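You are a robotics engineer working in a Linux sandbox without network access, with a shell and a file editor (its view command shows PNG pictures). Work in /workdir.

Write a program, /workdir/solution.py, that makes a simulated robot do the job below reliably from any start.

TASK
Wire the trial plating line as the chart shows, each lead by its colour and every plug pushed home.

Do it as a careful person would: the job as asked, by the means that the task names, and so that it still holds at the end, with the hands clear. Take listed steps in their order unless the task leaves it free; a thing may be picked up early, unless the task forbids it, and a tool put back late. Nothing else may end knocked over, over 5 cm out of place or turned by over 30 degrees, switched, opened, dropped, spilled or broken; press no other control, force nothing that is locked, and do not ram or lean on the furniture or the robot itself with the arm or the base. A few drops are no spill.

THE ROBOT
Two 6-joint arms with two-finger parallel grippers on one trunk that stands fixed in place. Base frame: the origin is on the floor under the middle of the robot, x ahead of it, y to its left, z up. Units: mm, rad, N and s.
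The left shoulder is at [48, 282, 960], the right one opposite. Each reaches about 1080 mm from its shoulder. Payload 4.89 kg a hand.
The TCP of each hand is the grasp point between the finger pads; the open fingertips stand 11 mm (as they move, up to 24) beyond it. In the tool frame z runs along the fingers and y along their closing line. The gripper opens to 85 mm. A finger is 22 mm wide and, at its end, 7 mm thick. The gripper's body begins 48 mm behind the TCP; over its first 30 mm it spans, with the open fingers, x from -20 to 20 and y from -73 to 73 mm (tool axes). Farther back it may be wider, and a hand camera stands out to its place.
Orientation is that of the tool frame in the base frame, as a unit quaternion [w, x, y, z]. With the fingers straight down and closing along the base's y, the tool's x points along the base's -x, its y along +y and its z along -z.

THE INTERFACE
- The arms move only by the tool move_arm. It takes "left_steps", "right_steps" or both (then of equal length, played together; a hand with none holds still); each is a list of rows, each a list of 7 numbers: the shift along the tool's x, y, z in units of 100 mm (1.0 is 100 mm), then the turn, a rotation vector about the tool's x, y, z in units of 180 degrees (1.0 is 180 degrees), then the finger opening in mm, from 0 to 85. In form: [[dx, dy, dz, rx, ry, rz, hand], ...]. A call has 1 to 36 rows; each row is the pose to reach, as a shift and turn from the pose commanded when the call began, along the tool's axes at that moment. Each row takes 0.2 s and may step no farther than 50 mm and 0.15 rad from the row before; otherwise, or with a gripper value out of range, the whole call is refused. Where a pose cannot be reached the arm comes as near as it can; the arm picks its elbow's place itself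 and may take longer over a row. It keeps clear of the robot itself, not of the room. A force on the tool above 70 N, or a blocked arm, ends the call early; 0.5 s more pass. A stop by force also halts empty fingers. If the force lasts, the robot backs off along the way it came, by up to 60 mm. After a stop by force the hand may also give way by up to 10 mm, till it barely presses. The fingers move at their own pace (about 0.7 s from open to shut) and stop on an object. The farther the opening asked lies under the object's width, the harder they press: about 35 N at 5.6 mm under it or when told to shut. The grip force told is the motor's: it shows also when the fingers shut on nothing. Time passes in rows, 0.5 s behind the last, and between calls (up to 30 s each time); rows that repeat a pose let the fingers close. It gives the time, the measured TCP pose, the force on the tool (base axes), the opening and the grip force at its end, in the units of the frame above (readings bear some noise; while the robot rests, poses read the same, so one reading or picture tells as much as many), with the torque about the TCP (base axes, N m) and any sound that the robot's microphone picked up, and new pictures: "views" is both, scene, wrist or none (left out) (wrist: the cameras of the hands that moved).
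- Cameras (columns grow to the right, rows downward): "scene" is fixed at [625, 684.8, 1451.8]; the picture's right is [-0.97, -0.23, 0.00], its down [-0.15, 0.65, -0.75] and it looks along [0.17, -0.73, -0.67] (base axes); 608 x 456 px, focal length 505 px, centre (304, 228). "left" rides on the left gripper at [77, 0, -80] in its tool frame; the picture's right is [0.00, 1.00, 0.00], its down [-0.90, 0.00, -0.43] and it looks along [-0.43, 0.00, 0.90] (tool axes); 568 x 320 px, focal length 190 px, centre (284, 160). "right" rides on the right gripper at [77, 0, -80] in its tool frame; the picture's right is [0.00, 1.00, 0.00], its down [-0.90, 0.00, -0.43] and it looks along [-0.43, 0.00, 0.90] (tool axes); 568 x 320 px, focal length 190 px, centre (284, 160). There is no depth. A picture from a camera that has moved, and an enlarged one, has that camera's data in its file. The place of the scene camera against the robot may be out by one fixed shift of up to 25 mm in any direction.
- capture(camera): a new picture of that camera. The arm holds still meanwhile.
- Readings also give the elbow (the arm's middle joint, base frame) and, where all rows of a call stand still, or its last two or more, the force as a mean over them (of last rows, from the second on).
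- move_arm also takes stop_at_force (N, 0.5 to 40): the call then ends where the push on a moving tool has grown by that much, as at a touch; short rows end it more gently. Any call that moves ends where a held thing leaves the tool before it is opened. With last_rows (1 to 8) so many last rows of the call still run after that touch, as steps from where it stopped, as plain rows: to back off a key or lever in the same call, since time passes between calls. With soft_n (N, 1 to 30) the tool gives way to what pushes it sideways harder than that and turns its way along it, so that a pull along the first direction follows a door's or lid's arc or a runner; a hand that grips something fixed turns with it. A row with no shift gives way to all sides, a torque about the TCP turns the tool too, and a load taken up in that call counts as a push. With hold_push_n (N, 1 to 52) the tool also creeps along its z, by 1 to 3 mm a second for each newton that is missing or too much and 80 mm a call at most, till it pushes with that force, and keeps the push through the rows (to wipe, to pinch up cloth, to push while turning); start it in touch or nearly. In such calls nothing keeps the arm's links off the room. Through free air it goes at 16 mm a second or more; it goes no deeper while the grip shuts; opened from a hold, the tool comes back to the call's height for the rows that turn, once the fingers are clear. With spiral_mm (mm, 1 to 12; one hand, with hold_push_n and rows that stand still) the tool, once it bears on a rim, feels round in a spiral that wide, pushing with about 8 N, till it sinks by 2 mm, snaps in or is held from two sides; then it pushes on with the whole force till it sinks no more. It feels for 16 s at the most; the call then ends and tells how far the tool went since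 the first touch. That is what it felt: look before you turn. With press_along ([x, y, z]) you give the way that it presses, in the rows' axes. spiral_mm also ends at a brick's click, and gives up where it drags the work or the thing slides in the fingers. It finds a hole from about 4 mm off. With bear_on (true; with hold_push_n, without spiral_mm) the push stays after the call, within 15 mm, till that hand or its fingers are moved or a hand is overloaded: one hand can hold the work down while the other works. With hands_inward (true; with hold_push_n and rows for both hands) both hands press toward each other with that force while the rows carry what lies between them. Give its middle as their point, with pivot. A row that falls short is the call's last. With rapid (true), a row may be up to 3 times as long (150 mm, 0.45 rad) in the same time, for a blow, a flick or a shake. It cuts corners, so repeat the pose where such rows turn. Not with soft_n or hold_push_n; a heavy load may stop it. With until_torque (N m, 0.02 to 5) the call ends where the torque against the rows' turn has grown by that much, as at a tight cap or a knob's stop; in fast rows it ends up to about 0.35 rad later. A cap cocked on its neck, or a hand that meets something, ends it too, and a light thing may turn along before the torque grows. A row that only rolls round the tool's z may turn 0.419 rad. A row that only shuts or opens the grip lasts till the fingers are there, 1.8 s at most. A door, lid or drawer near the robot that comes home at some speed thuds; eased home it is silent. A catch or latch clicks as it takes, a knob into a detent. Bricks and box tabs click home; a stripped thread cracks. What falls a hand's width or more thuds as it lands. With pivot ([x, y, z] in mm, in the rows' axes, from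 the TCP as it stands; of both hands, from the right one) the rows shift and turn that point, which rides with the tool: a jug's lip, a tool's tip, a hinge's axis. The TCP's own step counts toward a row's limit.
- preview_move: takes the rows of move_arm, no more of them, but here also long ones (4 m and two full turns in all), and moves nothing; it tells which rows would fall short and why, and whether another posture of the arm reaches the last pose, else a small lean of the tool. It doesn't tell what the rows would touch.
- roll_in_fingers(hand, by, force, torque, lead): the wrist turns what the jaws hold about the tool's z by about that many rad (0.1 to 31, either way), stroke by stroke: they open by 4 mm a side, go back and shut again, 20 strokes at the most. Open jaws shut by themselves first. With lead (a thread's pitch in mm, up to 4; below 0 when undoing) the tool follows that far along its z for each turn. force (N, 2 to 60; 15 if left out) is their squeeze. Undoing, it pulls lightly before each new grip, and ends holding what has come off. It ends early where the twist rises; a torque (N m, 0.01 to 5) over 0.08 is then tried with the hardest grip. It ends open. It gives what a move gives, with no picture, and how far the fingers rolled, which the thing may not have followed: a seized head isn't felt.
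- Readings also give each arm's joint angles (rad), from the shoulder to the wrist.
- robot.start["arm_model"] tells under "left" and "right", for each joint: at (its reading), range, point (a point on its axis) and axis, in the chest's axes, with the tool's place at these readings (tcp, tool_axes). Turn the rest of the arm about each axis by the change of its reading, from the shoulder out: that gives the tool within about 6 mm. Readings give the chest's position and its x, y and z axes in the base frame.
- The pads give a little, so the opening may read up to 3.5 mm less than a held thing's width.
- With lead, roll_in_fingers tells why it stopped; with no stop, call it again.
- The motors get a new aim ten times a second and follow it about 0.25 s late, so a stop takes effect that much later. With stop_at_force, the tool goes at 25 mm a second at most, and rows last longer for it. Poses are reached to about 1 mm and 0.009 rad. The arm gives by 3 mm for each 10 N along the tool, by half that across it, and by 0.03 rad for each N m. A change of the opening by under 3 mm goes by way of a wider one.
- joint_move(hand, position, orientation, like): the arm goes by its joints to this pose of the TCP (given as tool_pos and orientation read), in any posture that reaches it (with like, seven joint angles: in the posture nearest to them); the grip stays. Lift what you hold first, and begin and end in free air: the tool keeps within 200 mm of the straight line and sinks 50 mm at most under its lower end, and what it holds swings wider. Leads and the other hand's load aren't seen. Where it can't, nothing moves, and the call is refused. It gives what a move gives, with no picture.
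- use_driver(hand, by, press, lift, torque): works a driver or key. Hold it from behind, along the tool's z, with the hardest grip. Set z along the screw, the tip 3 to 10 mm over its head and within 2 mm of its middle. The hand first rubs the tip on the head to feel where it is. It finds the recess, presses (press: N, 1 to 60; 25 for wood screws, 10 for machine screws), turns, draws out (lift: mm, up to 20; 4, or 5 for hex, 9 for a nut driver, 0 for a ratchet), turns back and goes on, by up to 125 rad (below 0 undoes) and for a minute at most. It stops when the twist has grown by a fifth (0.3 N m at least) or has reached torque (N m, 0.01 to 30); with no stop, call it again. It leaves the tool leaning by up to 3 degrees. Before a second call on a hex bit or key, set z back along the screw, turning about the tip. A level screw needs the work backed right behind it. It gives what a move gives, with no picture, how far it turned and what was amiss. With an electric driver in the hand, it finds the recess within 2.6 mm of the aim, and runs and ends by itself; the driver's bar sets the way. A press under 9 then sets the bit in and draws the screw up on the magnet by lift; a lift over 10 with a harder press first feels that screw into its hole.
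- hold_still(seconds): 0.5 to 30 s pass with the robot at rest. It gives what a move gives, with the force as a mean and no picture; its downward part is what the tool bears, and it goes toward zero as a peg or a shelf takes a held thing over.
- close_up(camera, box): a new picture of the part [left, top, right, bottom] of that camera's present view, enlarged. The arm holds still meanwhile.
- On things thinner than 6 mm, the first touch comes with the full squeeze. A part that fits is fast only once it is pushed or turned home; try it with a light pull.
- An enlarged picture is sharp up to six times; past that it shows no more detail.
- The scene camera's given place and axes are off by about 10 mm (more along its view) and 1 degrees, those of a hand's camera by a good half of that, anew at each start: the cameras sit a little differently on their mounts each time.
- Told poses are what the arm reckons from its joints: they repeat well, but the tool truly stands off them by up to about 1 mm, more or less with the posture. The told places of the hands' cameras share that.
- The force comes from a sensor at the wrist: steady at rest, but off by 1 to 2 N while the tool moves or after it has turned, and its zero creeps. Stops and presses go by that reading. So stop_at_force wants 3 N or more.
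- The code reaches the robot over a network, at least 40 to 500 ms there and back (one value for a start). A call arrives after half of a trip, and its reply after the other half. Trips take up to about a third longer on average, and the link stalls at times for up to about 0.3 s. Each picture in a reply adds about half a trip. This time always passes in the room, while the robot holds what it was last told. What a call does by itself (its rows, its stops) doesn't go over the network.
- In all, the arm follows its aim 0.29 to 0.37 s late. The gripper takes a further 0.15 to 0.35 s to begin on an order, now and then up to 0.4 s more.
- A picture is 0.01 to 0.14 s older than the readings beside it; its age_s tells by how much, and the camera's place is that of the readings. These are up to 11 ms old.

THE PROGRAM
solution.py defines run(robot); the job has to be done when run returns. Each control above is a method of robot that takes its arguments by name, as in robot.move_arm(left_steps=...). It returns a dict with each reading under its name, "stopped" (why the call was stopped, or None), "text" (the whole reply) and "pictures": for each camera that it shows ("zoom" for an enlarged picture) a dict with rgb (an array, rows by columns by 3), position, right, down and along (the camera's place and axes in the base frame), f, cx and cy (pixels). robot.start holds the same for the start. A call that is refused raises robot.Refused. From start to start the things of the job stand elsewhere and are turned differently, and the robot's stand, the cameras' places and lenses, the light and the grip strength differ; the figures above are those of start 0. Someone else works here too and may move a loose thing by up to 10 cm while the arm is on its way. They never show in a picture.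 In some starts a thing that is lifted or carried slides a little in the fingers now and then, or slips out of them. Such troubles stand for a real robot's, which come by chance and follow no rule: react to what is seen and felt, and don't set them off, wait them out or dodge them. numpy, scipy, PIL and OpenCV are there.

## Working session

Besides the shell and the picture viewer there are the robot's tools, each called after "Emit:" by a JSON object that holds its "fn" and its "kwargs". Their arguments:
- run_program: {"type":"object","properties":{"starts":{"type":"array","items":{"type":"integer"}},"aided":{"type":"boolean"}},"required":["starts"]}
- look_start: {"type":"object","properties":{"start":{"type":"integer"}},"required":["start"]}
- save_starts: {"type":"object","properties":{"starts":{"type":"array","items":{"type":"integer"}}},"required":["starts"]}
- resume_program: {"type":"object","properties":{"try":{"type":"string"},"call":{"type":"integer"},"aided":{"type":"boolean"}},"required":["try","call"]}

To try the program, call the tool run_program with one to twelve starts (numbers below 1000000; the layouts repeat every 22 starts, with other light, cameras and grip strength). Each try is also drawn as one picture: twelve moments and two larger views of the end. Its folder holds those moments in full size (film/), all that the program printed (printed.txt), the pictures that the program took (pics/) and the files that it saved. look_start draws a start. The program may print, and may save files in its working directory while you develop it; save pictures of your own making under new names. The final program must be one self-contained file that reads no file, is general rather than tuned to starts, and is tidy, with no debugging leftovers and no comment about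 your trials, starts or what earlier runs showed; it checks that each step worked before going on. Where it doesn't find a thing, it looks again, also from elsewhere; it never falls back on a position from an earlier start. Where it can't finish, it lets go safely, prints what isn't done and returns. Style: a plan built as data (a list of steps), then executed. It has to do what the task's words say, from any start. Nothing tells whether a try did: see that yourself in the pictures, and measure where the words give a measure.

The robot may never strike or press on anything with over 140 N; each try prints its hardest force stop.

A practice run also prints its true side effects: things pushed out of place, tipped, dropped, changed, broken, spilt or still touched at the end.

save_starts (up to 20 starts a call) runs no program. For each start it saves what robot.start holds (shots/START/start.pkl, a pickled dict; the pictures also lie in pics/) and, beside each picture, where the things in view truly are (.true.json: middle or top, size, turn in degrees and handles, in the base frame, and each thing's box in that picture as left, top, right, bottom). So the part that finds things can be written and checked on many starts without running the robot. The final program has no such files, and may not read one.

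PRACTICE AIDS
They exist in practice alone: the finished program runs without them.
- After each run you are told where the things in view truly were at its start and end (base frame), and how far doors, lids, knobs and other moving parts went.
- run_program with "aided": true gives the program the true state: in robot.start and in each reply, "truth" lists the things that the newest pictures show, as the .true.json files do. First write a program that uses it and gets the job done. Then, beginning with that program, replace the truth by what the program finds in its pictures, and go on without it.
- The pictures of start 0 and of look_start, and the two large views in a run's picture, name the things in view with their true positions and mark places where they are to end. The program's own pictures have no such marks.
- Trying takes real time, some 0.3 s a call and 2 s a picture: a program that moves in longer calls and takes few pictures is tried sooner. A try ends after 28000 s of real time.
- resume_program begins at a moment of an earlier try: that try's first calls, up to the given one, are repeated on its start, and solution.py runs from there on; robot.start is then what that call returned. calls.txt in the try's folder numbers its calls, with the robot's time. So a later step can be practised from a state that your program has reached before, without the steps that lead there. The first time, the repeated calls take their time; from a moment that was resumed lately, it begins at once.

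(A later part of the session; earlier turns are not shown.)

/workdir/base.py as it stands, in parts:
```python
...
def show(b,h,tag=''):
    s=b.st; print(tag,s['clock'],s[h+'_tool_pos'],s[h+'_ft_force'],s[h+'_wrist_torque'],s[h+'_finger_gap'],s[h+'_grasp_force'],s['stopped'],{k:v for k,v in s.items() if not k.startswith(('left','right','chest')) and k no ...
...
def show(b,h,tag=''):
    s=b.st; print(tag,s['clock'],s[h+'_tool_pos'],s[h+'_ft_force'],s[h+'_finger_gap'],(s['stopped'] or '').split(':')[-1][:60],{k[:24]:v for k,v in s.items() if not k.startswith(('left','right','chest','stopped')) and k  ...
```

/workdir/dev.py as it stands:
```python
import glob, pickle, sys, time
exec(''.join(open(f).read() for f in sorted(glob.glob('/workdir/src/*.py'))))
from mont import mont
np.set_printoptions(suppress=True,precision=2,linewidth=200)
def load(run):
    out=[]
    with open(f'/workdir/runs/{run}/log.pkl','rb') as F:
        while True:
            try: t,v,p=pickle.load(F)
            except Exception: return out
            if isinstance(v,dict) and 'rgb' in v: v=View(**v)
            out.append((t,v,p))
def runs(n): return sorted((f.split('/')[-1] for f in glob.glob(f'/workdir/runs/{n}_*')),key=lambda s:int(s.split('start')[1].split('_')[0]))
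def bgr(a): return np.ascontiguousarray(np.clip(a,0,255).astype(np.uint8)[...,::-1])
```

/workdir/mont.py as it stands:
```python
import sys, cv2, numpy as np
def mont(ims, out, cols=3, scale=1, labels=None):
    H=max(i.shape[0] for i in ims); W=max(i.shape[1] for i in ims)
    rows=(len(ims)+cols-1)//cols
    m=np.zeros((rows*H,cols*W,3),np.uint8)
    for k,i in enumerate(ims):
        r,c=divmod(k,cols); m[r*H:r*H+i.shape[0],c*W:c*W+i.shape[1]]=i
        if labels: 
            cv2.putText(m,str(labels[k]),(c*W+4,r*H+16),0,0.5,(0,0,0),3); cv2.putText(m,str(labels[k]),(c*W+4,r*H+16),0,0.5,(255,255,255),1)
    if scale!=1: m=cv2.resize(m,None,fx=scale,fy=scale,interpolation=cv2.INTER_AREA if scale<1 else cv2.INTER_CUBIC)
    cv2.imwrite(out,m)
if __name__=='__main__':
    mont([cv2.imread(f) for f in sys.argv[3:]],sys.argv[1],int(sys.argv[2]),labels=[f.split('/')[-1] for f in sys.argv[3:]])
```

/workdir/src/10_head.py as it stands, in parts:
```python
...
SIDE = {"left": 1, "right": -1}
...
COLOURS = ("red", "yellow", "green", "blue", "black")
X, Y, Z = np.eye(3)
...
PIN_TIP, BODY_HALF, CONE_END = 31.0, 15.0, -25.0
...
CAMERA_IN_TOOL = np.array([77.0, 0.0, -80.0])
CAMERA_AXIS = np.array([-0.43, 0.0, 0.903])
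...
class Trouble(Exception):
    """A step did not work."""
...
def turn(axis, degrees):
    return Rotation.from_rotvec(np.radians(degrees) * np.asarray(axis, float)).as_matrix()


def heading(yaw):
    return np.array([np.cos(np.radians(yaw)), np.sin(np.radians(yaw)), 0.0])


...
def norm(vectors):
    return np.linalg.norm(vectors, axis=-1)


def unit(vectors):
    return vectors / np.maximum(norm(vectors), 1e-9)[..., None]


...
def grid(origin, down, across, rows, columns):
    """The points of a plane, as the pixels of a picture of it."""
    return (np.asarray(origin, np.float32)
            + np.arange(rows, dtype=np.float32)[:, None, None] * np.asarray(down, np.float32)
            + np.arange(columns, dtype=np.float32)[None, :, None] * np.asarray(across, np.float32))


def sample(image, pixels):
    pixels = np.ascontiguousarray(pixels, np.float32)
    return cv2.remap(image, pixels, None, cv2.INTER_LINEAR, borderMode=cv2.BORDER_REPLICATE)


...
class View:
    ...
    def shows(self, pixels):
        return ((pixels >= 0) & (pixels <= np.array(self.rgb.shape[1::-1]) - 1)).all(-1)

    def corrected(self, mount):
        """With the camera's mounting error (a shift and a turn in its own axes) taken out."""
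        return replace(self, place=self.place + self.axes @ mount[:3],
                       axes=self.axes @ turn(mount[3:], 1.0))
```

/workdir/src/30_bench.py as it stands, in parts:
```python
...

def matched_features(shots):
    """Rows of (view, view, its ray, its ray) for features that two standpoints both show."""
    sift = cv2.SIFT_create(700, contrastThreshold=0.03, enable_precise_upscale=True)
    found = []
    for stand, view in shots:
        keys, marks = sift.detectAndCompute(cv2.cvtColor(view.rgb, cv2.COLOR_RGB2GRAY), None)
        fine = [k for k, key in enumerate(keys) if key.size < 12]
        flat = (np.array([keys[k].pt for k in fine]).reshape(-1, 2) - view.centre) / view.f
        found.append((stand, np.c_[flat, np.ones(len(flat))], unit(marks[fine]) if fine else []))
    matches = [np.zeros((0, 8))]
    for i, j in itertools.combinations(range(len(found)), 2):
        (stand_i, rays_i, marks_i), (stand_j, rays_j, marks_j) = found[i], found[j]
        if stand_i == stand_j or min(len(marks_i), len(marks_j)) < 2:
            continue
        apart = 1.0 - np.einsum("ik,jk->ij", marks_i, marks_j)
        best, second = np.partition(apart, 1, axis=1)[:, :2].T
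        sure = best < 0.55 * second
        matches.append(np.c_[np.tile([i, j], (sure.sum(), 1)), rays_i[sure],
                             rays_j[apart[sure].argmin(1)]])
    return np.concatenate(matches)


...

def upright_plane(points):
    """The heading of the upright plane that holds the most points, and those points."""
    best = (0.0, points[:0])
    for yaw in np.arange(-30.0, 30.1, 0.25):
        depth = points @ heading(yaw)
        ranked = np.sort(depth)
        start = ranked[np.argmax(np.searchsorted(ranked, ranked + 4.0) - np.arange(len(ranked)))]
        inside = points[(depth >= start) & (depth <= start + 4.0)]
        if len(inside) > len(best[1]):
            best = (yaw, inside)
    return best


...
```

View /workdir/v/a.png

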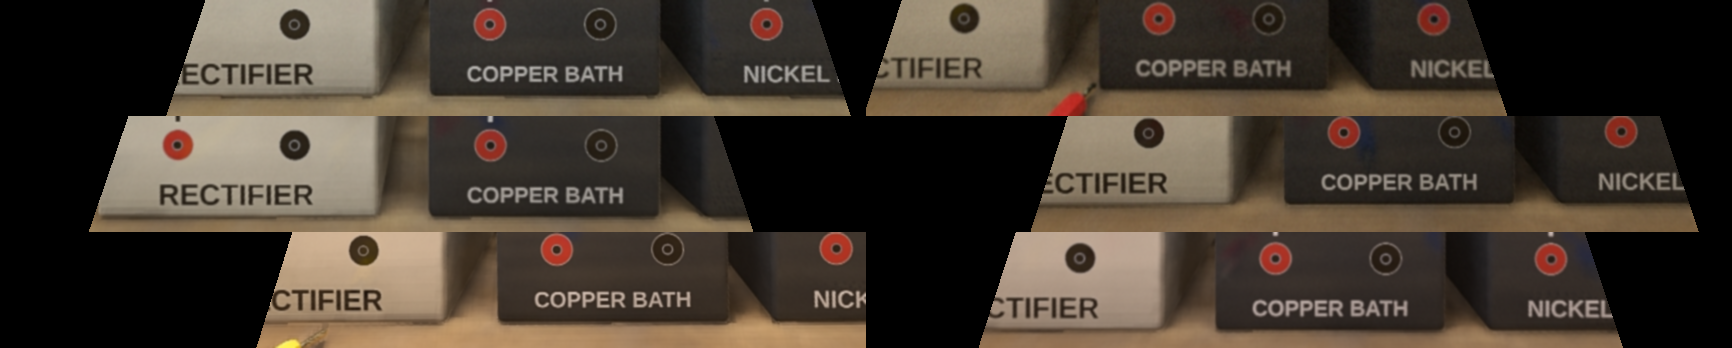

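```bash
cd /workdir; export OPENBLAS_NUM_THREADS=1; cat > t7.py <<'EOF'
from dev import *
for r in runs('007'):
    L=load(r)
    shots=[((t,v.hand),v) for t,v,p in L if t.startswith('cal')]
    M=matched_features(shots); V=[v for _,v in shots]
    I=M[:,0].astype(int); J=M[:,1].astype(int)
    Rs=np.array([p.axes for p in V]); Os=np.array([p.place for p in V]); H=np.array([p.hand=='right' for p in V]).astype(int); F=np.array([p.f for p in V])
    def res(x,n,sel):
        off=x[-3:]; x=x[:-3].reshape(2,n); X=np.zeros((2,10)); X[:,:n]=x
        R=Rs@turn(X[:,3:6],1)[H]; O=Os+np.einsum('nij,nj->ni',Rs,X[H,:3])+H[:,None]*off
        def rays(I,uv):
            h=H[I]; uv=(uv+X[h,8:10]/190)*(1+X[h,6]/100)[:,None]; uv=uv*(1+X[h,7]/100*(uv**2).sum(1))[:,None]
            return O[I],unit(np.einsum('nij,nj->ni',R[I],np.c_[uv,np.ones(len(uv))]))
        o1,d1=rays(I[sel],M[sel,2:4]); o2,d2=rays(J[sel],M[sel,5:7])
        b=o2-o1; n1=np.cross(b,d1); n2=np.cross(b,d2)
        return (n1*d2).sum(1)/np.sqrt((n1**2).sum(1)/F[J[sel]]**2+(n2**2).sum(1)/F[I[sel]]**2)
    sel=abs(res(np.zeros(15),6,slice(None)))<12
    for n in (6,7,8,10):
        x=least_squares(res,np.zeros(2*n+3),args=(n,sel),loss='cauchy',f_scale=1).x
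        s2=abs(res(x,n,slice(None)))<2
        q=least_squares(res,x,args=(n,s2),loss='cauchy',f_scale=.4)
        print(r[4:],n,s2.sum(),np.median(abs(q.fun)).round(3),q.x[:n],q.x[n:-3],q.x[-3:])
EOF
python3 t7.py
```

```text
start1 6 5289 0.235 [0.34 0.26 2.   0.41 0.41 0.26] [ 0.01  0.01 -4.54  0.27 -0.51  0.19] [1.08 1.93 1.41]
start1 7 5273 0.231 [ 0.34 -0.2   2.89  0.35  0.41  0.26  0.34] [ 0.    0.03 -2.68  0.25 -0.51  0.18  0.82] [1.28 0.77 0.95]
start1 8 5275 0.218 [ 0.33 -0.31  3.59  0.32  0.41  0.27  0.6   0.15] [-0.94 -0.42 -2.35  0.2  -0.37  0.2   0.75  0.28] [1.55 0.19 0.9 ]
start1 10 5271 0.225 [ 0.33 -0.09  2.7   0.3   0.32  0.26  0.28  0.09  0.31 -0.21] [ 0.    0.02 -2.49  0.38 -0.34  0.18  0.8   0.2  -0.6   0.45] [1.48 0.04 0.7 ]
start2 6 5669 0.181 [-0.84  0.78 -3.85  0.11  0.02 -0.6 ] [-2.97 -2.34 11.63  0.6  -0.6   0.16] [-2.31 -1.46  0.8 ]
start2 7 5683 0.173 [-0.08  0.08 -3.07  0.02 -0.07 -0.67  0.22] [-2.86 -2.39 11.88  0.59 -0.62  0.14  0.13] [-2.24 -1.5   0.99]
start2 8 5686 0.172 [-0.08  0.07 -2.49  0.02 -0.07 -0.67  0.41  0.17] [-2.81 -2.46 12.14  0.58 -0.62  0.14  0.21  0.09] [-2.42 -2.05  1.17]
start2 10 5685 0.171 [-0.13  0.12 -2.96  0.06 -0.15 -0.66  0.26  0.12  0.28  0.15] [-2.77 -2.49 12.09  0.61 -0.59  0.14  0.19  0.06 -0.12  0.12] [-2.5  -2.35  1.23]
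start7 6 5786 0.195 [1.58 3.89 4.01 0.19 0.17 0.45] [-1.22  2.73  2.55  0.52  0.23 -0.17] [1.34 0.4  0.5 ]
start7 7 5789 0.195 [ 1.79  3.83  3.64  0.19  0.13  0.45 -0.18] [-1.16  2.63  3.03  0.5   0.22 -0.17  0.2 ] [1.54 0.21 0.18]
start7 8 5801 0.198 [ 1.78  3.92  3.11  0.2   0.13  0.45 -0.33 -0.17] [-0.93  2.74  3.27  0.51  0.19 -0.2   0.3   0.09] [ 2.09  0.46 -0.5 ]
start7 10 5796 0.192 [ 1.95  3.84  3.36  0.16  0.19  0.44 -0.25 -0.15 -0.28 -0.12] [-1.11  2.51  3.    0.56  0.33 -0.17  0.17  0.03 -0.4   0.27] [ 2.05  0.18 -0.41]
start12 6 6155 0.227 [ 5.7  -1.34 -2.22 -0.39  0.32 -0.4 ] [-0.06 -1.67  2.75 -0.38 -0.33 -0.15] [1.33 1.33 0.72]
start12 7 6150 0.228 [ 5.66 -1.37 -2.08 -0.39  0.33 -0.4   0.06] [-0.06 -1.67  2.9  -0.39 -0.33 -0.15  0.07] [1.33 1.3  0.7 ]
start12 8 6150 0.227 [ 5.69 -1.38 -2.16 -0.39  0.33 -0.4   0.03 -0.03] [-0.06 -1.69  3.47 -0.39 -0.33 -0.15  0.18  0.27] [1.78 0.99 0.15]
start12 10 6155 0.221 [ 5.68 -1.42 -2.41 -0.48  0.28 -0.4  -0.06 -0.01  0.15 -0.28] [-0.06 -1.86  2.59 -0.4  -0.04 -0.14 -0.11  0.05 -0.97  0.02] [1.7  0.54 0.26]
start14 6 5583 0.287 [  3.71   3.58 -10.98  -0.49   0.23   0.15] [ 0.07  1.69 -2.    1.22 -1.42 -0.89] [-2.18  2.49  4.  ]
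start14 7 5595 0.283 [  3.85   3.4  -10.81  -0.52   0.21   0.12   0.04] [ 0.06  1.81  2.93  1.19 -1.46 -0.89  2.24] [-1.79  3.56  3.39]
start14 8 5586 0.272 [  3.95   3.46 -11.91  -0.51   0.2    0.09  -0.3   -0.3 ] [ 0.06  1.85  4.24  1.21 -1.46 -0.9   2.29  0.93] [-0.04  2.23  2.13]
start14 10 5600 0.278 [  3.99   3.38 -11.74  -0.58   0.2    0.09  -0.24  -0.25  -0.05  -0.23] [ 0.06  1.76  4.53  1.05 -0.84 -0.83  2.2   0.33 -2.03 -0.51] [0.21 2.14 1.71]
start19 6 6196 0.179 [-6.45 -3.41 -0.77  0.14 -0.29  0.46] [-5.07 -3.05  9.34 -0.58 -0.42 -0.19] [0.69 1.54 1.57]
start19 7 6196 0.178 [-6.4  -3.39 -1.12  0.15 -0.3   0.46 -0.15] [-5.09 -2.99  9.27 -0.57 -0.41 -0.18 -0.03] [0.74 1.5  1.49]
start19 8 6197 0.178 [-6.4  -3.4  -1.08  0.15 -0.3   0.45 -0.13  0.01] [-5.06 -3.02  9.34 -0.57 -0.42 -0.19 -0.01  0.03] [0.78 1.44 1.47]
start19 10 6210 0.177 [-6.36 -3.3  -0.97  0.18 -0.26  0.46 -0.09  0.01 -0.15  0.06] [-5.18 -3.26  9.69 -0.37 -0.41 -0.18  0.08 -0.01  0.03  0.85] [0.48 1.54 1.74]
```

```bash
cd /workdir; export OPENBLAS_NUM_THREADS=1; sed -i 's|^    I=M\[:,0\]|    M=M[[norm(V[int(a)].place-V[int(b)].place)>40 for a,b in M[:,:2]]]\n    I=M[:,0]|; s/(6,7,8,10)/(6,7)/' t7.py; python3 t7.py
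```

```text
start1 6 3912 0.217 [1.69 0.3  2.14 0.41 0.2  0.17] [-1.3  -0.2  -4.34  0.25 -0.3   0.2 ] [1.37 0.78 1.55]
start1 7 3916 0.217 [ 1.69  0.31  2.09  0.41  0.2   0.18 -0.02] [-1.11 -0.17 -3.4   0.25 -0.33  0.21  0.42] [1.61 0.64 1.24]
start2 6 4275 0.188 [-0.03  0.47 -3.69  0.08 -0.08 -0.66] [-2.88 -2.13 11.48  0.64 -0.61  0.15] [-2.25 -1.53  0.93]
start2 7 4280 0.188 [-0.09  0.4  -3.1   0.06 -0.07 -0.66  0.26] [-2.8  -2.16 11.87  0.63 -0.62  0.14  0.19] [-2.23 -1.63  0.96]
start7 6 4285 0.216 [1.91 3.65 3.87 0.16 0.15 0.42] [-1.37  2.39  2.78  0.47  0.25 -0.17] [1.27 0.56 0.7 ]
start7 7 4285 0.221 [ 2.04  3.67  3.33  0.17  0.13  0.43 -0.26] [-1.31  2.38  3.02  0.46  0.24 -0.17  0.11] [1.48 0.44 0.33]
start12 6 4597 0.217 [ 5.67 -1.52 -2.17 -0.42  0.32 -0.36] [-3.46 -1.27  3.29 -0.32  0.18  0.06] [ 1.26  0.77 -0.33]
start12 7 4596 0.216 [ 5.58 -1.54 -1.88 -0.42  0.33 -0.36  0.13] [-3.7  -1.3   2.29 -0.31  0.21  0.07 -0.47] [0.88 1.09 0.18]
start14 6 4230 0.231 [  4.32   3.32 -10.52  -0.53   0.14   0.05] [-7.57 -0.66 -0.56  0.85 -0.25 -0.55] [-0.57  2.51  2.33]
start14 7 4247 0.232 [  4.36   3.31 -10.6   -0.52   0.13   0.05  -0.04] [-7.5  -0.59 -0.43  0.85 -0.26 -0.56  0.07] [-0.5   2.42  2.26]
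start19 6 4634 0.192 [-6.44 -3.39 -0.86  0.14 -0.29  0.43] [-5.11 -3.03  9.27 -0.58 -0.41 -0.22] [0.9  1.49 1.6 ]
start19 7 4641 0.192 [-6.36 -3.36 -1.29  0.15 -0.3   0.43 -0.18] [-5.13 -3.03  9.13 -0.57 -0.4  -0.22 -0.06] [0.96 1.49 1.52]
```

```bash
cd /workdir; export OPENBLAS_NUM_THREADS=1; cat > t8.py <<'EOF'
from dev import *
for r in runs('007'):
    L=load(r)
    for h in SIDE:
        D=np.array([np.r_[v.place-p[0]-p[1]@CAMERA_IN_TOOL, np.degrees(Rotation.from_matrix(v.axes@(p[1]@np.c_[Y, np.cross(CAMERA_AXIS, Y), CAMERA_AXIS]).T).as_rotvec())] for t,v,p in L if t!='truth' and v.hand==h])
        print(r,h,D.mean(0),D.std(0))
EOF
python3 t8.py;  sed 's|shots=\[((t,v.hand),v) for|shots=[((t,v.hand),replace(v,place=p[0]+p[1]@CAMERA_IN_TOOL)) for|; s/(6,7)/(6,)/' t7.py > t7b.py; python3 t7b.py
```

```text
007_start1 left [-0.43 -0.34 -0.17 -0.02 -0.06  0.09] [0.2  0.22 0.24 0.06 0.08 0.07]
007_start1 right [-0.7  -1.99 -0.89  0.04 -0.04  0.06] [0.24 0.24 0.32 0.08 0.09 0.06]
007_start2 left [ 0.57  0.06 -0.05  0.   -0.07 -0.02] [0.25 0.19 0.29 0.05 0.05 0.04]
007_start2 right [ 1.4   0.8  -0.61  0.05 -0.07 -0.03] [0.35 0.24 0.27 0.04 0.09 0.06]
007_start7 left [-0.15  0.4  -0.08  0.02 -0.1  -0.06] [0.29 0.3  0.35 0.07 0.09 0.05]
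007_start7 right [-1.25  0.59 -0.66  0.08 -0.06 -0.06] [0.4  0.38 0.26 0.13 0.06 0.08]
007_start12 left [-0.51  0.06 -0.09  0.02 -0.11  0.04] [0.21 0.23 0.19 0.06 0.08 0.06]
007_start12 right [-1.56 -1.09 -0.81  0.03 -0.09  0.02] [0.23 0.28 0.22 0.08 0.07 0.07]
007_start14 left [ 0.64 -0.13 -0.02 -0.   -0.02  0.06] [0.24 0.38 0.22 0.06 0.12 0.05]
007_start14 right [ 1.82  0.62 -0.66 -0.02 -0.02  0.02] [0.26 0.24 0.42 0.1  0.05 0.08]
007_start19 left [-0.02 -0.29 -0.13 -0.05  0.09  0.01] [0.29 0.23 0.38 0.04 0.06 0.05]
007_start19 right [ 0.05 -1.59 -0.55 -0.02  0.08  0.03] [0.29 0.27 0.32 0.08 0.07 0.07]
start1 6 3914 0.236 [1.21 1.35 1.97 0.57 0.27 0.17] [-0.3   0.84 -4.84  0.41 -0.44  0.28] [ 0.79 -0.25  0.71]
start2 6 4281 0.216 [-0.35  0.74 -3.53  0.14 -0.   -0.7 ] [-2.44 -1.19 11.15  0.73 -0.7   0.11] [-1.43  0.56 -0.13]
start7 6 4273 0.262 [1.88 5.19 2.83 0.33 0.07 0.5 ] [-2.09  3.44  2.47  0.63  0.32 -0.05] [-1.06 -1.63  0.96]
start12 6 4591 0.242 [ 5.56 -0.82 -2.55 -0.37  0.23 -0.28] [-3.33 -0.91  2.93 -0.28  0.15  0.2 ] [-0.72 -1.41 -0.89]
start14 6 4221 0.257 [  4.77   3.77 -10.47  -0.45   0.13  -0.02] [-7.38  0.08 -0.68  0.93 -0.26 -0.55] [0.78 4.6  1.65]
start19 6 4642 0.227 [-6.59 -2.61 -0.54  0.24 -0.22  0.43] [-4.72 -2.39  9.   -0.48 -0.39 -0.26] [1.6  0.12 0.71]
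```

```bash
cd /workdir; export OPENBLAS_NUM_THREADS=1; python3 - <<'EOF'
s=open('src/30_bench.py').read()
a=s.index('def matched_features'); b=s.index('def upright_plane')
s=s[:a]+'''def matched_features(views):
    """Rows of (view, view, its ray, its ray) for the features that two standpoints both show."""
    sift = cv2.SIFT_create(900, contrastThreshold=0.03, enable_precise_upscale=True)
    rays, marks = {}, {}
    for index, view in enumerate(views):
        keys, found = sift.detectAndCompute(cv2.cvtColor(view.rgb, cv2.COLOR_RGB2GRAY), None)
        fine = [k for k, key in enumerate(keys) if key.size < 12]
        if len(fine) > 10:
            flat = (np.array([keys[k].pt for k in fine]) - view.centre) / view.f
            rays[index], marks[index] = np.c_[flat, np.ones(len(flat))], found[fine]
    matches = []
    for i, j in itertools.combinations(rays, 2):
        if norm(views[i].place - views[j].place) > 40.0:
            matches += [[i, j, *rays[i][best.queryIdx], *rays[j][best.trainIdx]]
                        for best, second in cv2.BFMatcher().knnMatch(marks[i], marks[j], 2)
                        if best.distance < 0.75 * second.distance]
    return np.array(matches).reshape(-1, 8)


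def calibrate(views):
    """A hand camera's mounting error, and the places of the features that gave it."""
    matches = matched_features(views)
    places, axes, focal = (np.array([getattr(view, name) for view in views])
                           for name in ("place", "axes", "f"))

    def sight_lines(mount, rows):
        true_places, true_axes = places + axes @ mount[:3], axes @ turn(mount[3:], 1.0)
        for index, ray in ((rows[:, 0], rows[:, 2:5]), (rows[:, 1], rows[:, 5:])):
            index = index.astype(int)
            yield (true_places[index], unit(np.einsum("nij,nj->ni", true_axes[index], ray)),
                   focal[index])

    def misses(mount, rows):
        (a, ray_a, f_a), (b, ray_b, f_b) = sight_lines(mount, rows)
        normal_a, normal_b = np.cross(b - a, ray_a), np.cross(b - a, ray_b)
        return (normal_a * ray_b).sum(1) / np.hypot(norm(normal_a) / f_b, norm(normal_b) / f_a)

    mount = np.zeros(6)
    for limit in (15.0, 2.0):
        good = matches[abs(misses(mount, matches)) < limit]
        if len(good) < 300:
            raise Trouble("too little is seen to calibrate a camera")
        mount = least_squares(misses, mount, args=(good,), loss="cauchy", f_scale=limit / 5).x
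    (a, ray_a, _), (b, ray_b, _) = sight_lines(mount, good)
    normal = np.cross(ray_a, ray_b)
    depth = (np.cross(b - a, ray_b) * normal).sum(1) / (norm(normal) ** 2 + 1e-12)
    return mount, (a + depth[:, None] * ray_a)[(norm(normal) > 0.2) & (depth > 150) & (depth < 900)]


'''+s[b:]
open('src/30_bench.py','w').write(s)
EOF
cat > t9.py <<'EOF'
from dev import *
out={}; ims=[]
for r in runs('007'):
    L=load(r); out[r]={}
    for h in SIDE:
        D=np.mean([v.place-p[0]-p[1]@CAMERA_IN_TOOL for t,v,p in L if t!='truth' and v.hand==h],0)
        t0=time.time()
        m,pts=calibrate([v for t,v,p in L if t.startswith('cal') and v.hand==h]); out[r][h]=(m,D)
        px=np.concatenate([cv2.GaussianBlur(v.rgb,(0,0),1).reshape(-1,3) for t,v,p in L if t[:3] in('top','hov') and v.hand==h]).astype(float)+8
        print(r,h,m,len(pts),round(time.time()-t0,1),np.median(px,0)-8)
        a=np.log(px[:,0]/px[:,1]); b=np.log(px[:,2]/px[:,1])
        im=np.zeros((330,300,3)); n=np.zeros((330,300)); ij=(np.clip((1.2-b)*100,0,329).astype(int),np.clip((a+1.3)*100,0,299).astype(int))
        np.add.at(im,ij,px-8); np.add.at(n,ij,1); im=np.where(n[...,None]>12,im/np.maximum(n,1)[...,None],255)
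        im[20::50]=200; im[:,30::50]=200; im[120]=0; im[:,130]=0
        ims.append(bgr(im))
mont(ims,'v/a.png',6)
pickle.dump(out,open('cal007.pkl','wb'))
EOF
python3 t9.py
```

```text
007_start1 left [ 1.8  -0.1   2.27  0.35  0.19  0.16] 1194 1.4 [218. 175. 124.]
007_start1 right [-2.31  0.61 -4.15  0.38 -0.18  0.44] 692 0.9 [167. 143. 108.]
007_start2 left [ 0.12  1.17 -3.79  0.19 -0.09 -0.72] 857 0.9 [145. 115.  75.]
007_start2 right [-2.89 -2.77 11.56  0.53 -0.6   0.13] 1451 1.7 [139. 112.  79.]
007_start7 left [2.   3.2  4.   0.09 0.14 0.42] 1238 1.1 [149. 119.  79.]
007_start7 right [-1.55  2.97  2.71  0.55  0.29 -0.18] 1025 1.1 [163. 138. 102.]
007_start12 left [ 5.87 -1.24 -2.15 -0.37  0.29 -0.41] 1547 1.6 [193. 152. 102.]
007_start12 right [-2.94 -1.79  3.22 -0.41  0.12 -0.01] 866 1.2 [133. 106.  75.]
007_start14 left [  4.25   4.01 -10.66  -0.42   0.14   0.06] 1785 2.5 [181. 145. 101.]
007_start14 right [-7.73 -2.38 -0.05  0.59 -0.23 -0.53] 724 1.1 [195. 151. 107.]
007_start19 left [-6.5  -3.79 -0.78  0.09 -0.27  0.41] 1417 1.8 [177. 143. 102.]
007_start19 right [-5.03 -2.59  9.13 -0.51 -0.42 -0.18] 1006 1.8 [179. 142. 106.]
```

View /workdir/v/a.png

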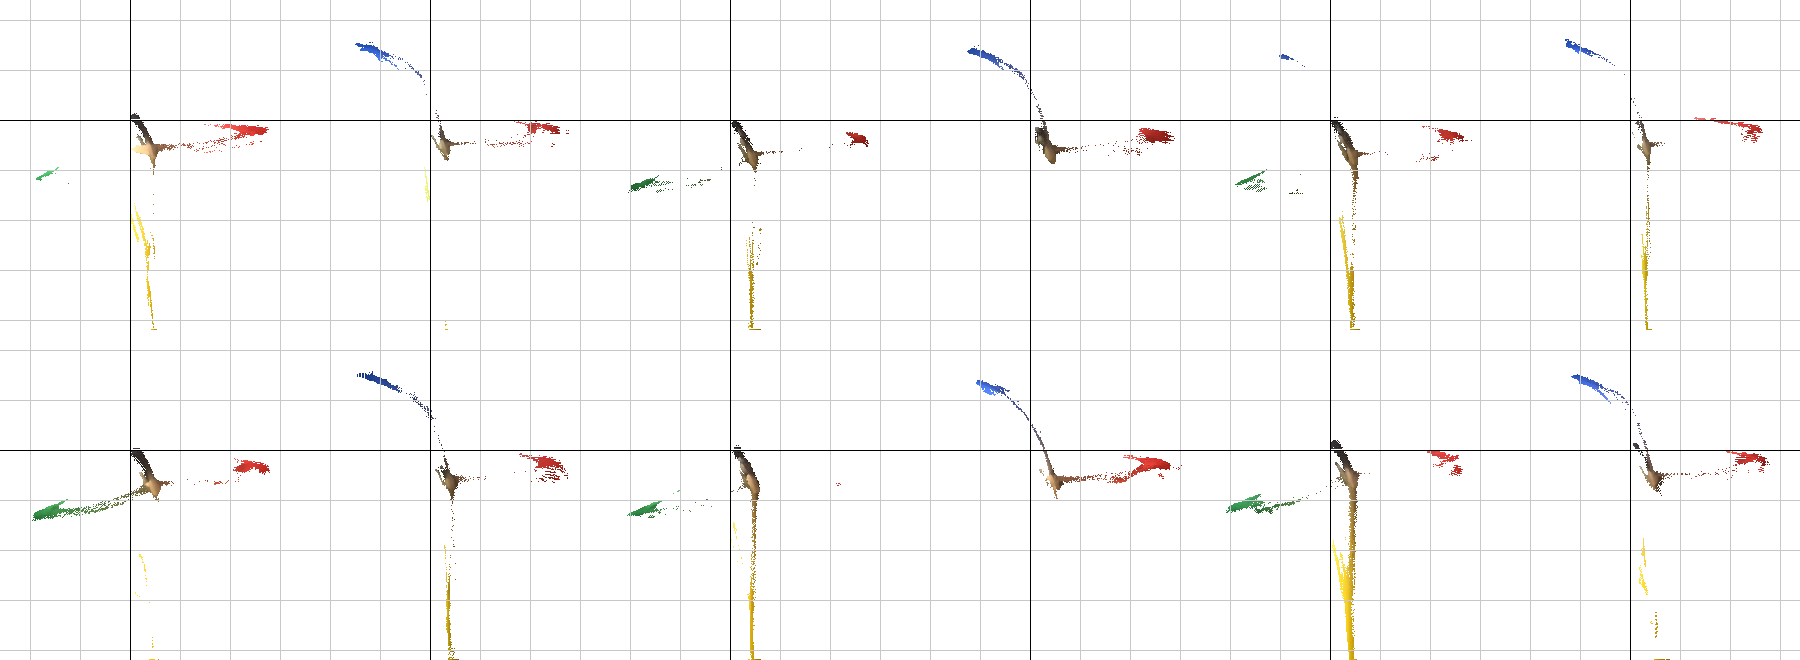

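```bash
cd /workdir; export OPENBLAS_NUM_THREADS=1; cat > src/40_leads.py <<'EOF'
# ----------------------------------------------------------------------------- leads and plugs

@dataclass
class Plug:
    """The middle of a plug's body, and the way that its pin points."""
    colour: str
    centre: np.ndarray
    axis: np.ndarray

    @property
    def yaw(self):
        return np.degrees(np.arctan2(self.axis[1], self.axis[0]))

    @property
    def pitch(self):
        return np.degrees(np.arcsin(self.axis[2]))

    def along(self, distance):
        return self.centre + distance * self.axis

    def carried(self, place, axes):
        return Plug(self.colour, place + axes @ self.centre, axes @ self.axis)

    def relative_to(self, place, axes):
        return self.carried(-axes.T @ place, axes.T)


def disc(radius):
    return cv2.getStructuringElement(cv2.MORPH_ELLIPSE, (2 * int(radius) + 1,) * 2)


def grown(mask, radius):
    return cv2.dilate(mask.astype(np.uint8), disc(radius)) > 0


def distance_from(mask):
    return cv2.distanceTransform((~mask).astype(np.uint8), cv2.DIST_L2, 5)


def colour_masks(rgb, wood, widest=None):
    """Where each lead's colour shows, judged against the colour of the bench top.

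    With widest (pixels), black is only what is narrower than that.
    """
    image = cv2.GaussianBlur(rgb.astype(np.float32), (0, 0), 0.8) + 8.0
    red, level, blue = np.moveaxis(np.log(image / np.float32(wood + 8.0)), -1, 0)
    red, blue = red - level, blue - level
    masks = {"red": red > 0.48,
             "green": (red < -0.42) & (blue < 0.15),
             "blue": (blue > 0.6) & (red < -0.25)}
    masks["yellow"] = (blue + 0.8 * red < -0.36) & (blue < -0.2) & ~grown(masks["green"], 2)
    masks["black"] = ((level < -0.4) & (blue - red - 0.1 * level > 0.4)
                      & ~grown(masks["green"] | masks["blue"], 2))
    if widest:
        around = cv2.morphologyEx(level, cv2.MORPH_CLOSE, np.ones((int(widest) | 1,) * 2))
        masks["black"] &= level < around - 0.35
    return masks


class Map:
    """The leads on a part of the bench as seen from above, one pixel to the mm."""
    HEIGHT = 6.0

    def __init__(self, views, wood, low, high):
        self.low = np.round(low[:2])
        rows, columns = (np.round(high[:2]) - self.low).astype(int)
        plane = grid([*self.low, self.HEIGHT], X, Y, rows, columns)
        self.masks = {colour: np.zeros((rows, columns), bool) for colour in COLOURS}
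        nearest = np.full((rows, columns), np.inf)
        for view in views:
            pixels = view.pixels(plane)
            aside = abs(plane[..., 1] - view.place[1])
            use = view.shows(pixels) & (aside < nearest) & (plane[..., 0] < -3.0)
            nearest[use] = aside[use]
            masks = colour_masks(view.rgb, wood[view.hand], 24.0 * view.f / view.place[2])
            for colour, mask in masks.items():
                self.masks[colour][use] = sample(mask.astype(np.float32), pixels)[use] > 0.5
        for colour, mask in self.masks.items():
            mask = mask & ~grown(distance_from(~mask) > 14.0, 20)
            self.masks[colour] = cv2.morphologyEx(mask.astype(np.uint8), cv2.MORPH_OPEN,
                                                  disc(1)) > 0

    def at(self, layer, points):
        """A layer's values at these points, and 0 outside the map."""
        index = np.round(points[..., :2] - self.low).astype(int)
        inside = ((index >= 0) & (index < layer.shape)).all(-1)
        return layer[tuple(np.moveaxis(index * inside[..., None], -1, 0))] * inside

    def points(self, mask):
        flat = np.argwhere(mask) + self.low
        return np.c_[flat, np.full(len(flat), self.HEIGHT)]

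    def others(self, colour):
        return np.any([mask for name, mask in self.masks.items() if name != colour], axis=0)

    def plugs(self, colour):
        """The plugs of this colour, the clearest first."""
        own, others = self.masks[colour], grown(self.others(colour), 1)
        spots = self.points(own & (distance_from(~own) > 2.5) & (distance_from(~(own | others)) > 4.5))
        spots = spots[::1 + len(spots) // 1200]
        body = [(a, b) for a in range(-13, 14, 3) for b in (-4.7, 0, 4.7)]
        tail = [(-18, -3), (-18, 3), (-21, -2), (-21, 2), (-24, 0), (-28, 0), (-33, 0), (-38, 0)]
        sides = [(a, b) for a in range(-26, 14, 4) for b in (-9.5, 9.5)] + [(-28, -5.5), (-28, 5.5)]
        ahead = [(a, b) for a in (18.5, 21) for b in (-5, -3.3, 3.3, 5)] + [(35, 0), (39, 0)]
        shown = np.maximum(own, 0.7 * others).astype(np.float32)
        yaws = np.arange(-180.0, 180.0, 5.0)
        scores = np.array([sum(weight * self.at(layer, spots[:, None, :2]
                                                + part @ turn(Z, yaw)[:2, :2].T).mean(1)
                               for layer, part, weight in ((shown, body, 0.7), (shown, tail, 0.3),
                                                           (own, sides, -0.5), (own, ahead, -0.3)))
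                           for yaw in yaws])
        found = []
        while scores.size and scores.max() > 0.72:
            which, spot = np.unravel_index(scores.argmax(), scores.shape)
            found.append(Plug(colour, spots[spot], heading(yaws[which])))
            offset = abs((spots - spots[spot]) @ turn(Z, yaws[which]))
            scores[:, (offset[:, 0] < 26.0) & (offset[:, 1] < 9.0)] = 0.0
        return found

    def lies_on(self, upper, lower):
        """At how many crossings the one lead runs on unbroken while it cuts the other in two."""
        meeting = grown(grown(self.masks[upper], 3) & self.masks[lower], 6)
        count, places = cv2.connectedComponents(meeting.astype(np.uint8))

        def pieces(mask):
            sizes = cv2.connectedComponentsWithStats(mask.astype(np.uint8))[2][1:, cv2.CC_STAT_AREA]
            return (sizes >= 8).sum()

        return sum(pieces(self.masks[lower] & (places == k)) > pieces(self.masks[upper] & (places == k))
                   for k in range(1, count))


def plug_parts(plug):
    """The corners of a plug's convex parts: its eight-sided body, its cone, a stub of cable."""
    side = unit(np.cross(Z, plug.axis))
    angles = np.radians(np.arange(22.5, 360.0, 45.0))[:, None]
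    ring = np.cos(angles) * side + np.sin(angles) * np.cross(plug.axis, side)
    return [np.concatenate([plug.along(at) + radius * ring for at, radius in ends])
            for ends in (((-BODY_HALF + 0.2, 7.0), (BODY_HALF - 0.2, 7.0)),
                         ((CONE_END, 3.2), (-BODY_HALF, 5.6)),
                         ((CONE_END - 8.0, 2.15), (CONE_END, 2.15)))]


def outline_distance(view, plug, pixels):
    """How far the pixels lie outside the plug's outline, in mm."""
    distances = []
    for part in plug_parts(plug):
        corners = view.pixels(part)
        hull = corners[cv2.convexHull(corners.astype(np.float32), returnPoints=False)[:, 0]]
        outward = unit((np.roll(hull, -1, axis=0) - hull) @ [[0, -1], [1, 0]])
        distances.append((pixels @ outward.T - (hull * outward).sum(1)).max(1))
    return np.min(distances, axis=0) * ((plug.centre - view.place) @ view.axes[:, 2]) / view.f


def fit_plug(guess, views, wood, spread, trials=((0, 0, 0, 0, 0),)):
    """Fits a plug's outline to the pictures. Gives the plug and the length of outline that fits.

    spread is how far it may be from the guess: along, aside, up (mm), in yaw and in pitch.
    """
    def plug_at(change):
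        yaw = guess.yaw + change[3]
        return Plug(guess.colour, guess.centre + turn(Z, guess.yaw) @ change[:3],
                    turn(Z, yaw) @ turn(Y, -guess.pitch - change[4]) @ X)

    outlines, spacing = [], 0.5
    for view in views:
        mask = colour_masks(view.rgb, wood[view.hand])[guess.colour].astype(np.uint8)
        scale = view.f / norm(guess.centre - view.place)
        mask = cv2.morphologyEx(mask, cv2.MORPH_OPEN, disc(0.7 * scale))
        contours = cv2.findContours(mask, cv2.RETR_LIST, cv2.CHAIN_APPROX_NONE)[0]
        pixels = np.concatenate([np.zeros((0, 2)), *(c[:, 0] for c in contours if len(c) > 12 * scale)])
        pixels = pixels[np.arange(0, len(pixels) - 0.5, spacing * scale).astype(int)]
        pixels = pixels[view.shows(pixels - 1) & view.shows(pixels + 1)]
        outlines.append(pixels[outline_distance(view, guess, pixels) < 9.0])

    def distances(change):
        plug = plug_at(change)
        return np.concatenate([outline_distance(view, plug, pixels)
                               for view, pixels in zip(views, outlines)])

    def misses(change, slack):
        off = distances(change) / slack
        return np.r_[off / np.hypot(1.0, off), change / spread]

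    fits = []
    for change in np.array(trials, float):
        for slack in (2.0, 0.5):
            fit = least_squares(misses, change, args=(slack,), method="lm", x_scale=spread,
                                ftol=1e-4, max_nfev=120)
            change = fit.x
        fits.append(fit)
    change = min(fits, key=lambda fit: fit.cost).x
    return plug_at(change), spacing * (abs(distances(change)) < 0.6).sum() / len(views)


EOF
cat >> dev.py <<'EOF'
PAL={'red':(0,0,255),'yellow':(0,220,255),'green':(0,170,0),'blue':(255,80,0),'black':(0,0,0)}
def drawmap(m,plugs=None):
    im=np.full((*m.masks['red'].shape,3),215,np.uint8)
    for c in COLOURS: im[m.masks[c]]=PAL[c]
    for p in plugs if plugs is not None else [p for c in COLOURS for p in m.plugs(c)]:
        a,b=[tuple(int(x) for x in (q[:2]-m.low)[::-1]) for q in (p.centre,p.along(31))]
        cv2.line(im,a,b,(255,0,255),1); cv2.circle(im,a,2,(255,255,255),-1)
    return np.ascontiguousarray(im[::-1,::-1])
def drawfit(v,p,im=None,col=(255,0,255)):
    im=bgr(v.rgb) if im is None else im
    for part in plug_parts(p):
        cv2.polylines(im,[(cv2.convexHull(v.pixels(part).astype('f4'))*16).astype(int)],True,col,1,cv2.LINE_AA,4)
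    cv2.circle(im,tuple(int(x) for x in v.pixels(p.along(PIN_TIP)).round()),2,col,-1)
    return im
EOF
cat > t10.py <<'EOF'
from dev import *
C=pickle.load(open('cal007.pkl','rb')); ims=[]; fims=[]
O=np.array([905,0,740.])
for r in runs('007'):
    L=load(r); t0=time.time()
    fix=lambda v: replace(v,place=v.place-C[r][v.hand][1]-O).corrected(C[r][v.hand][0])
    V=[fix(v) for t,v,p in L if t=='survey']
    wood={h:np.median(np.concatenate([sample(v.rgb,v.pixels(grid([-250,v.place[1]-100,0],5*X,5*Y,40,40))).reshape(-1,3) for v in V if v.hand==h]),0) for h in SIDE}
    m=Map(V,wood,np.array([-400,-680]),np.array([0,560])); t1=time.time()
    P=[p for c in COLOURS for p in m.plugs(c)]; t2=time.time()
    print(r,len(P),[(a,b,int(n)) for a,b in itertools.permutations(COLOURS,2) if (n:=m.lies_on(a,b))],np.diff([t0,t1,t2,time.time()]))
    ims.append(drawmap(m,P))
    for k,(t,v,p) in enumerate(L):
        if t.startswith('top'):
            c=t.split()[1]; vs=[fix(v),fix(L[k+1][1])]
            T=min((x for x in L[k+2][1] if x['name']==c+' plug'),key=lambda x:abs(x['centre'][1]-v.place[1]))
            tc=np.array(T['centre'])-O-3*heading(T['yaw']+90)
            t0=time.time(); lm=Map(vs[:1],wood,tc-70,tc+70); g=lm.plugs(c)[0]
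            f,n=fit_plug(g,vs,wood,np.array([4,4,4,10,8.]))
            print('   ',v.hand,c,g.centre-tc,f.centre-tc,round(f.yaw-T['yaw']-90,1),round(f.pitch-T['tilt']+90,1),n,round(time.time()-t0,2))
            if c=='black': fims+=[drawfit(x,f)[:,140:430] for x in vs]
mont(ims,'v/a.png',2,.7); mont(fims,'v/b.png',6)
EOF
python3 t10.py
```

```text
007_start1 8 [] [0.91 0.21 0.06]Traceback (most recent call last):
  File "/workdir/t10.py", line 18, in <module>
    t0=time.time(); lm=Map(vs[:1],wood,tc-70,tc+70); g=lm.plugs(c)[0]
                                                       ~~~~~~~~~~~^^^
IndexError: list index out of range
```

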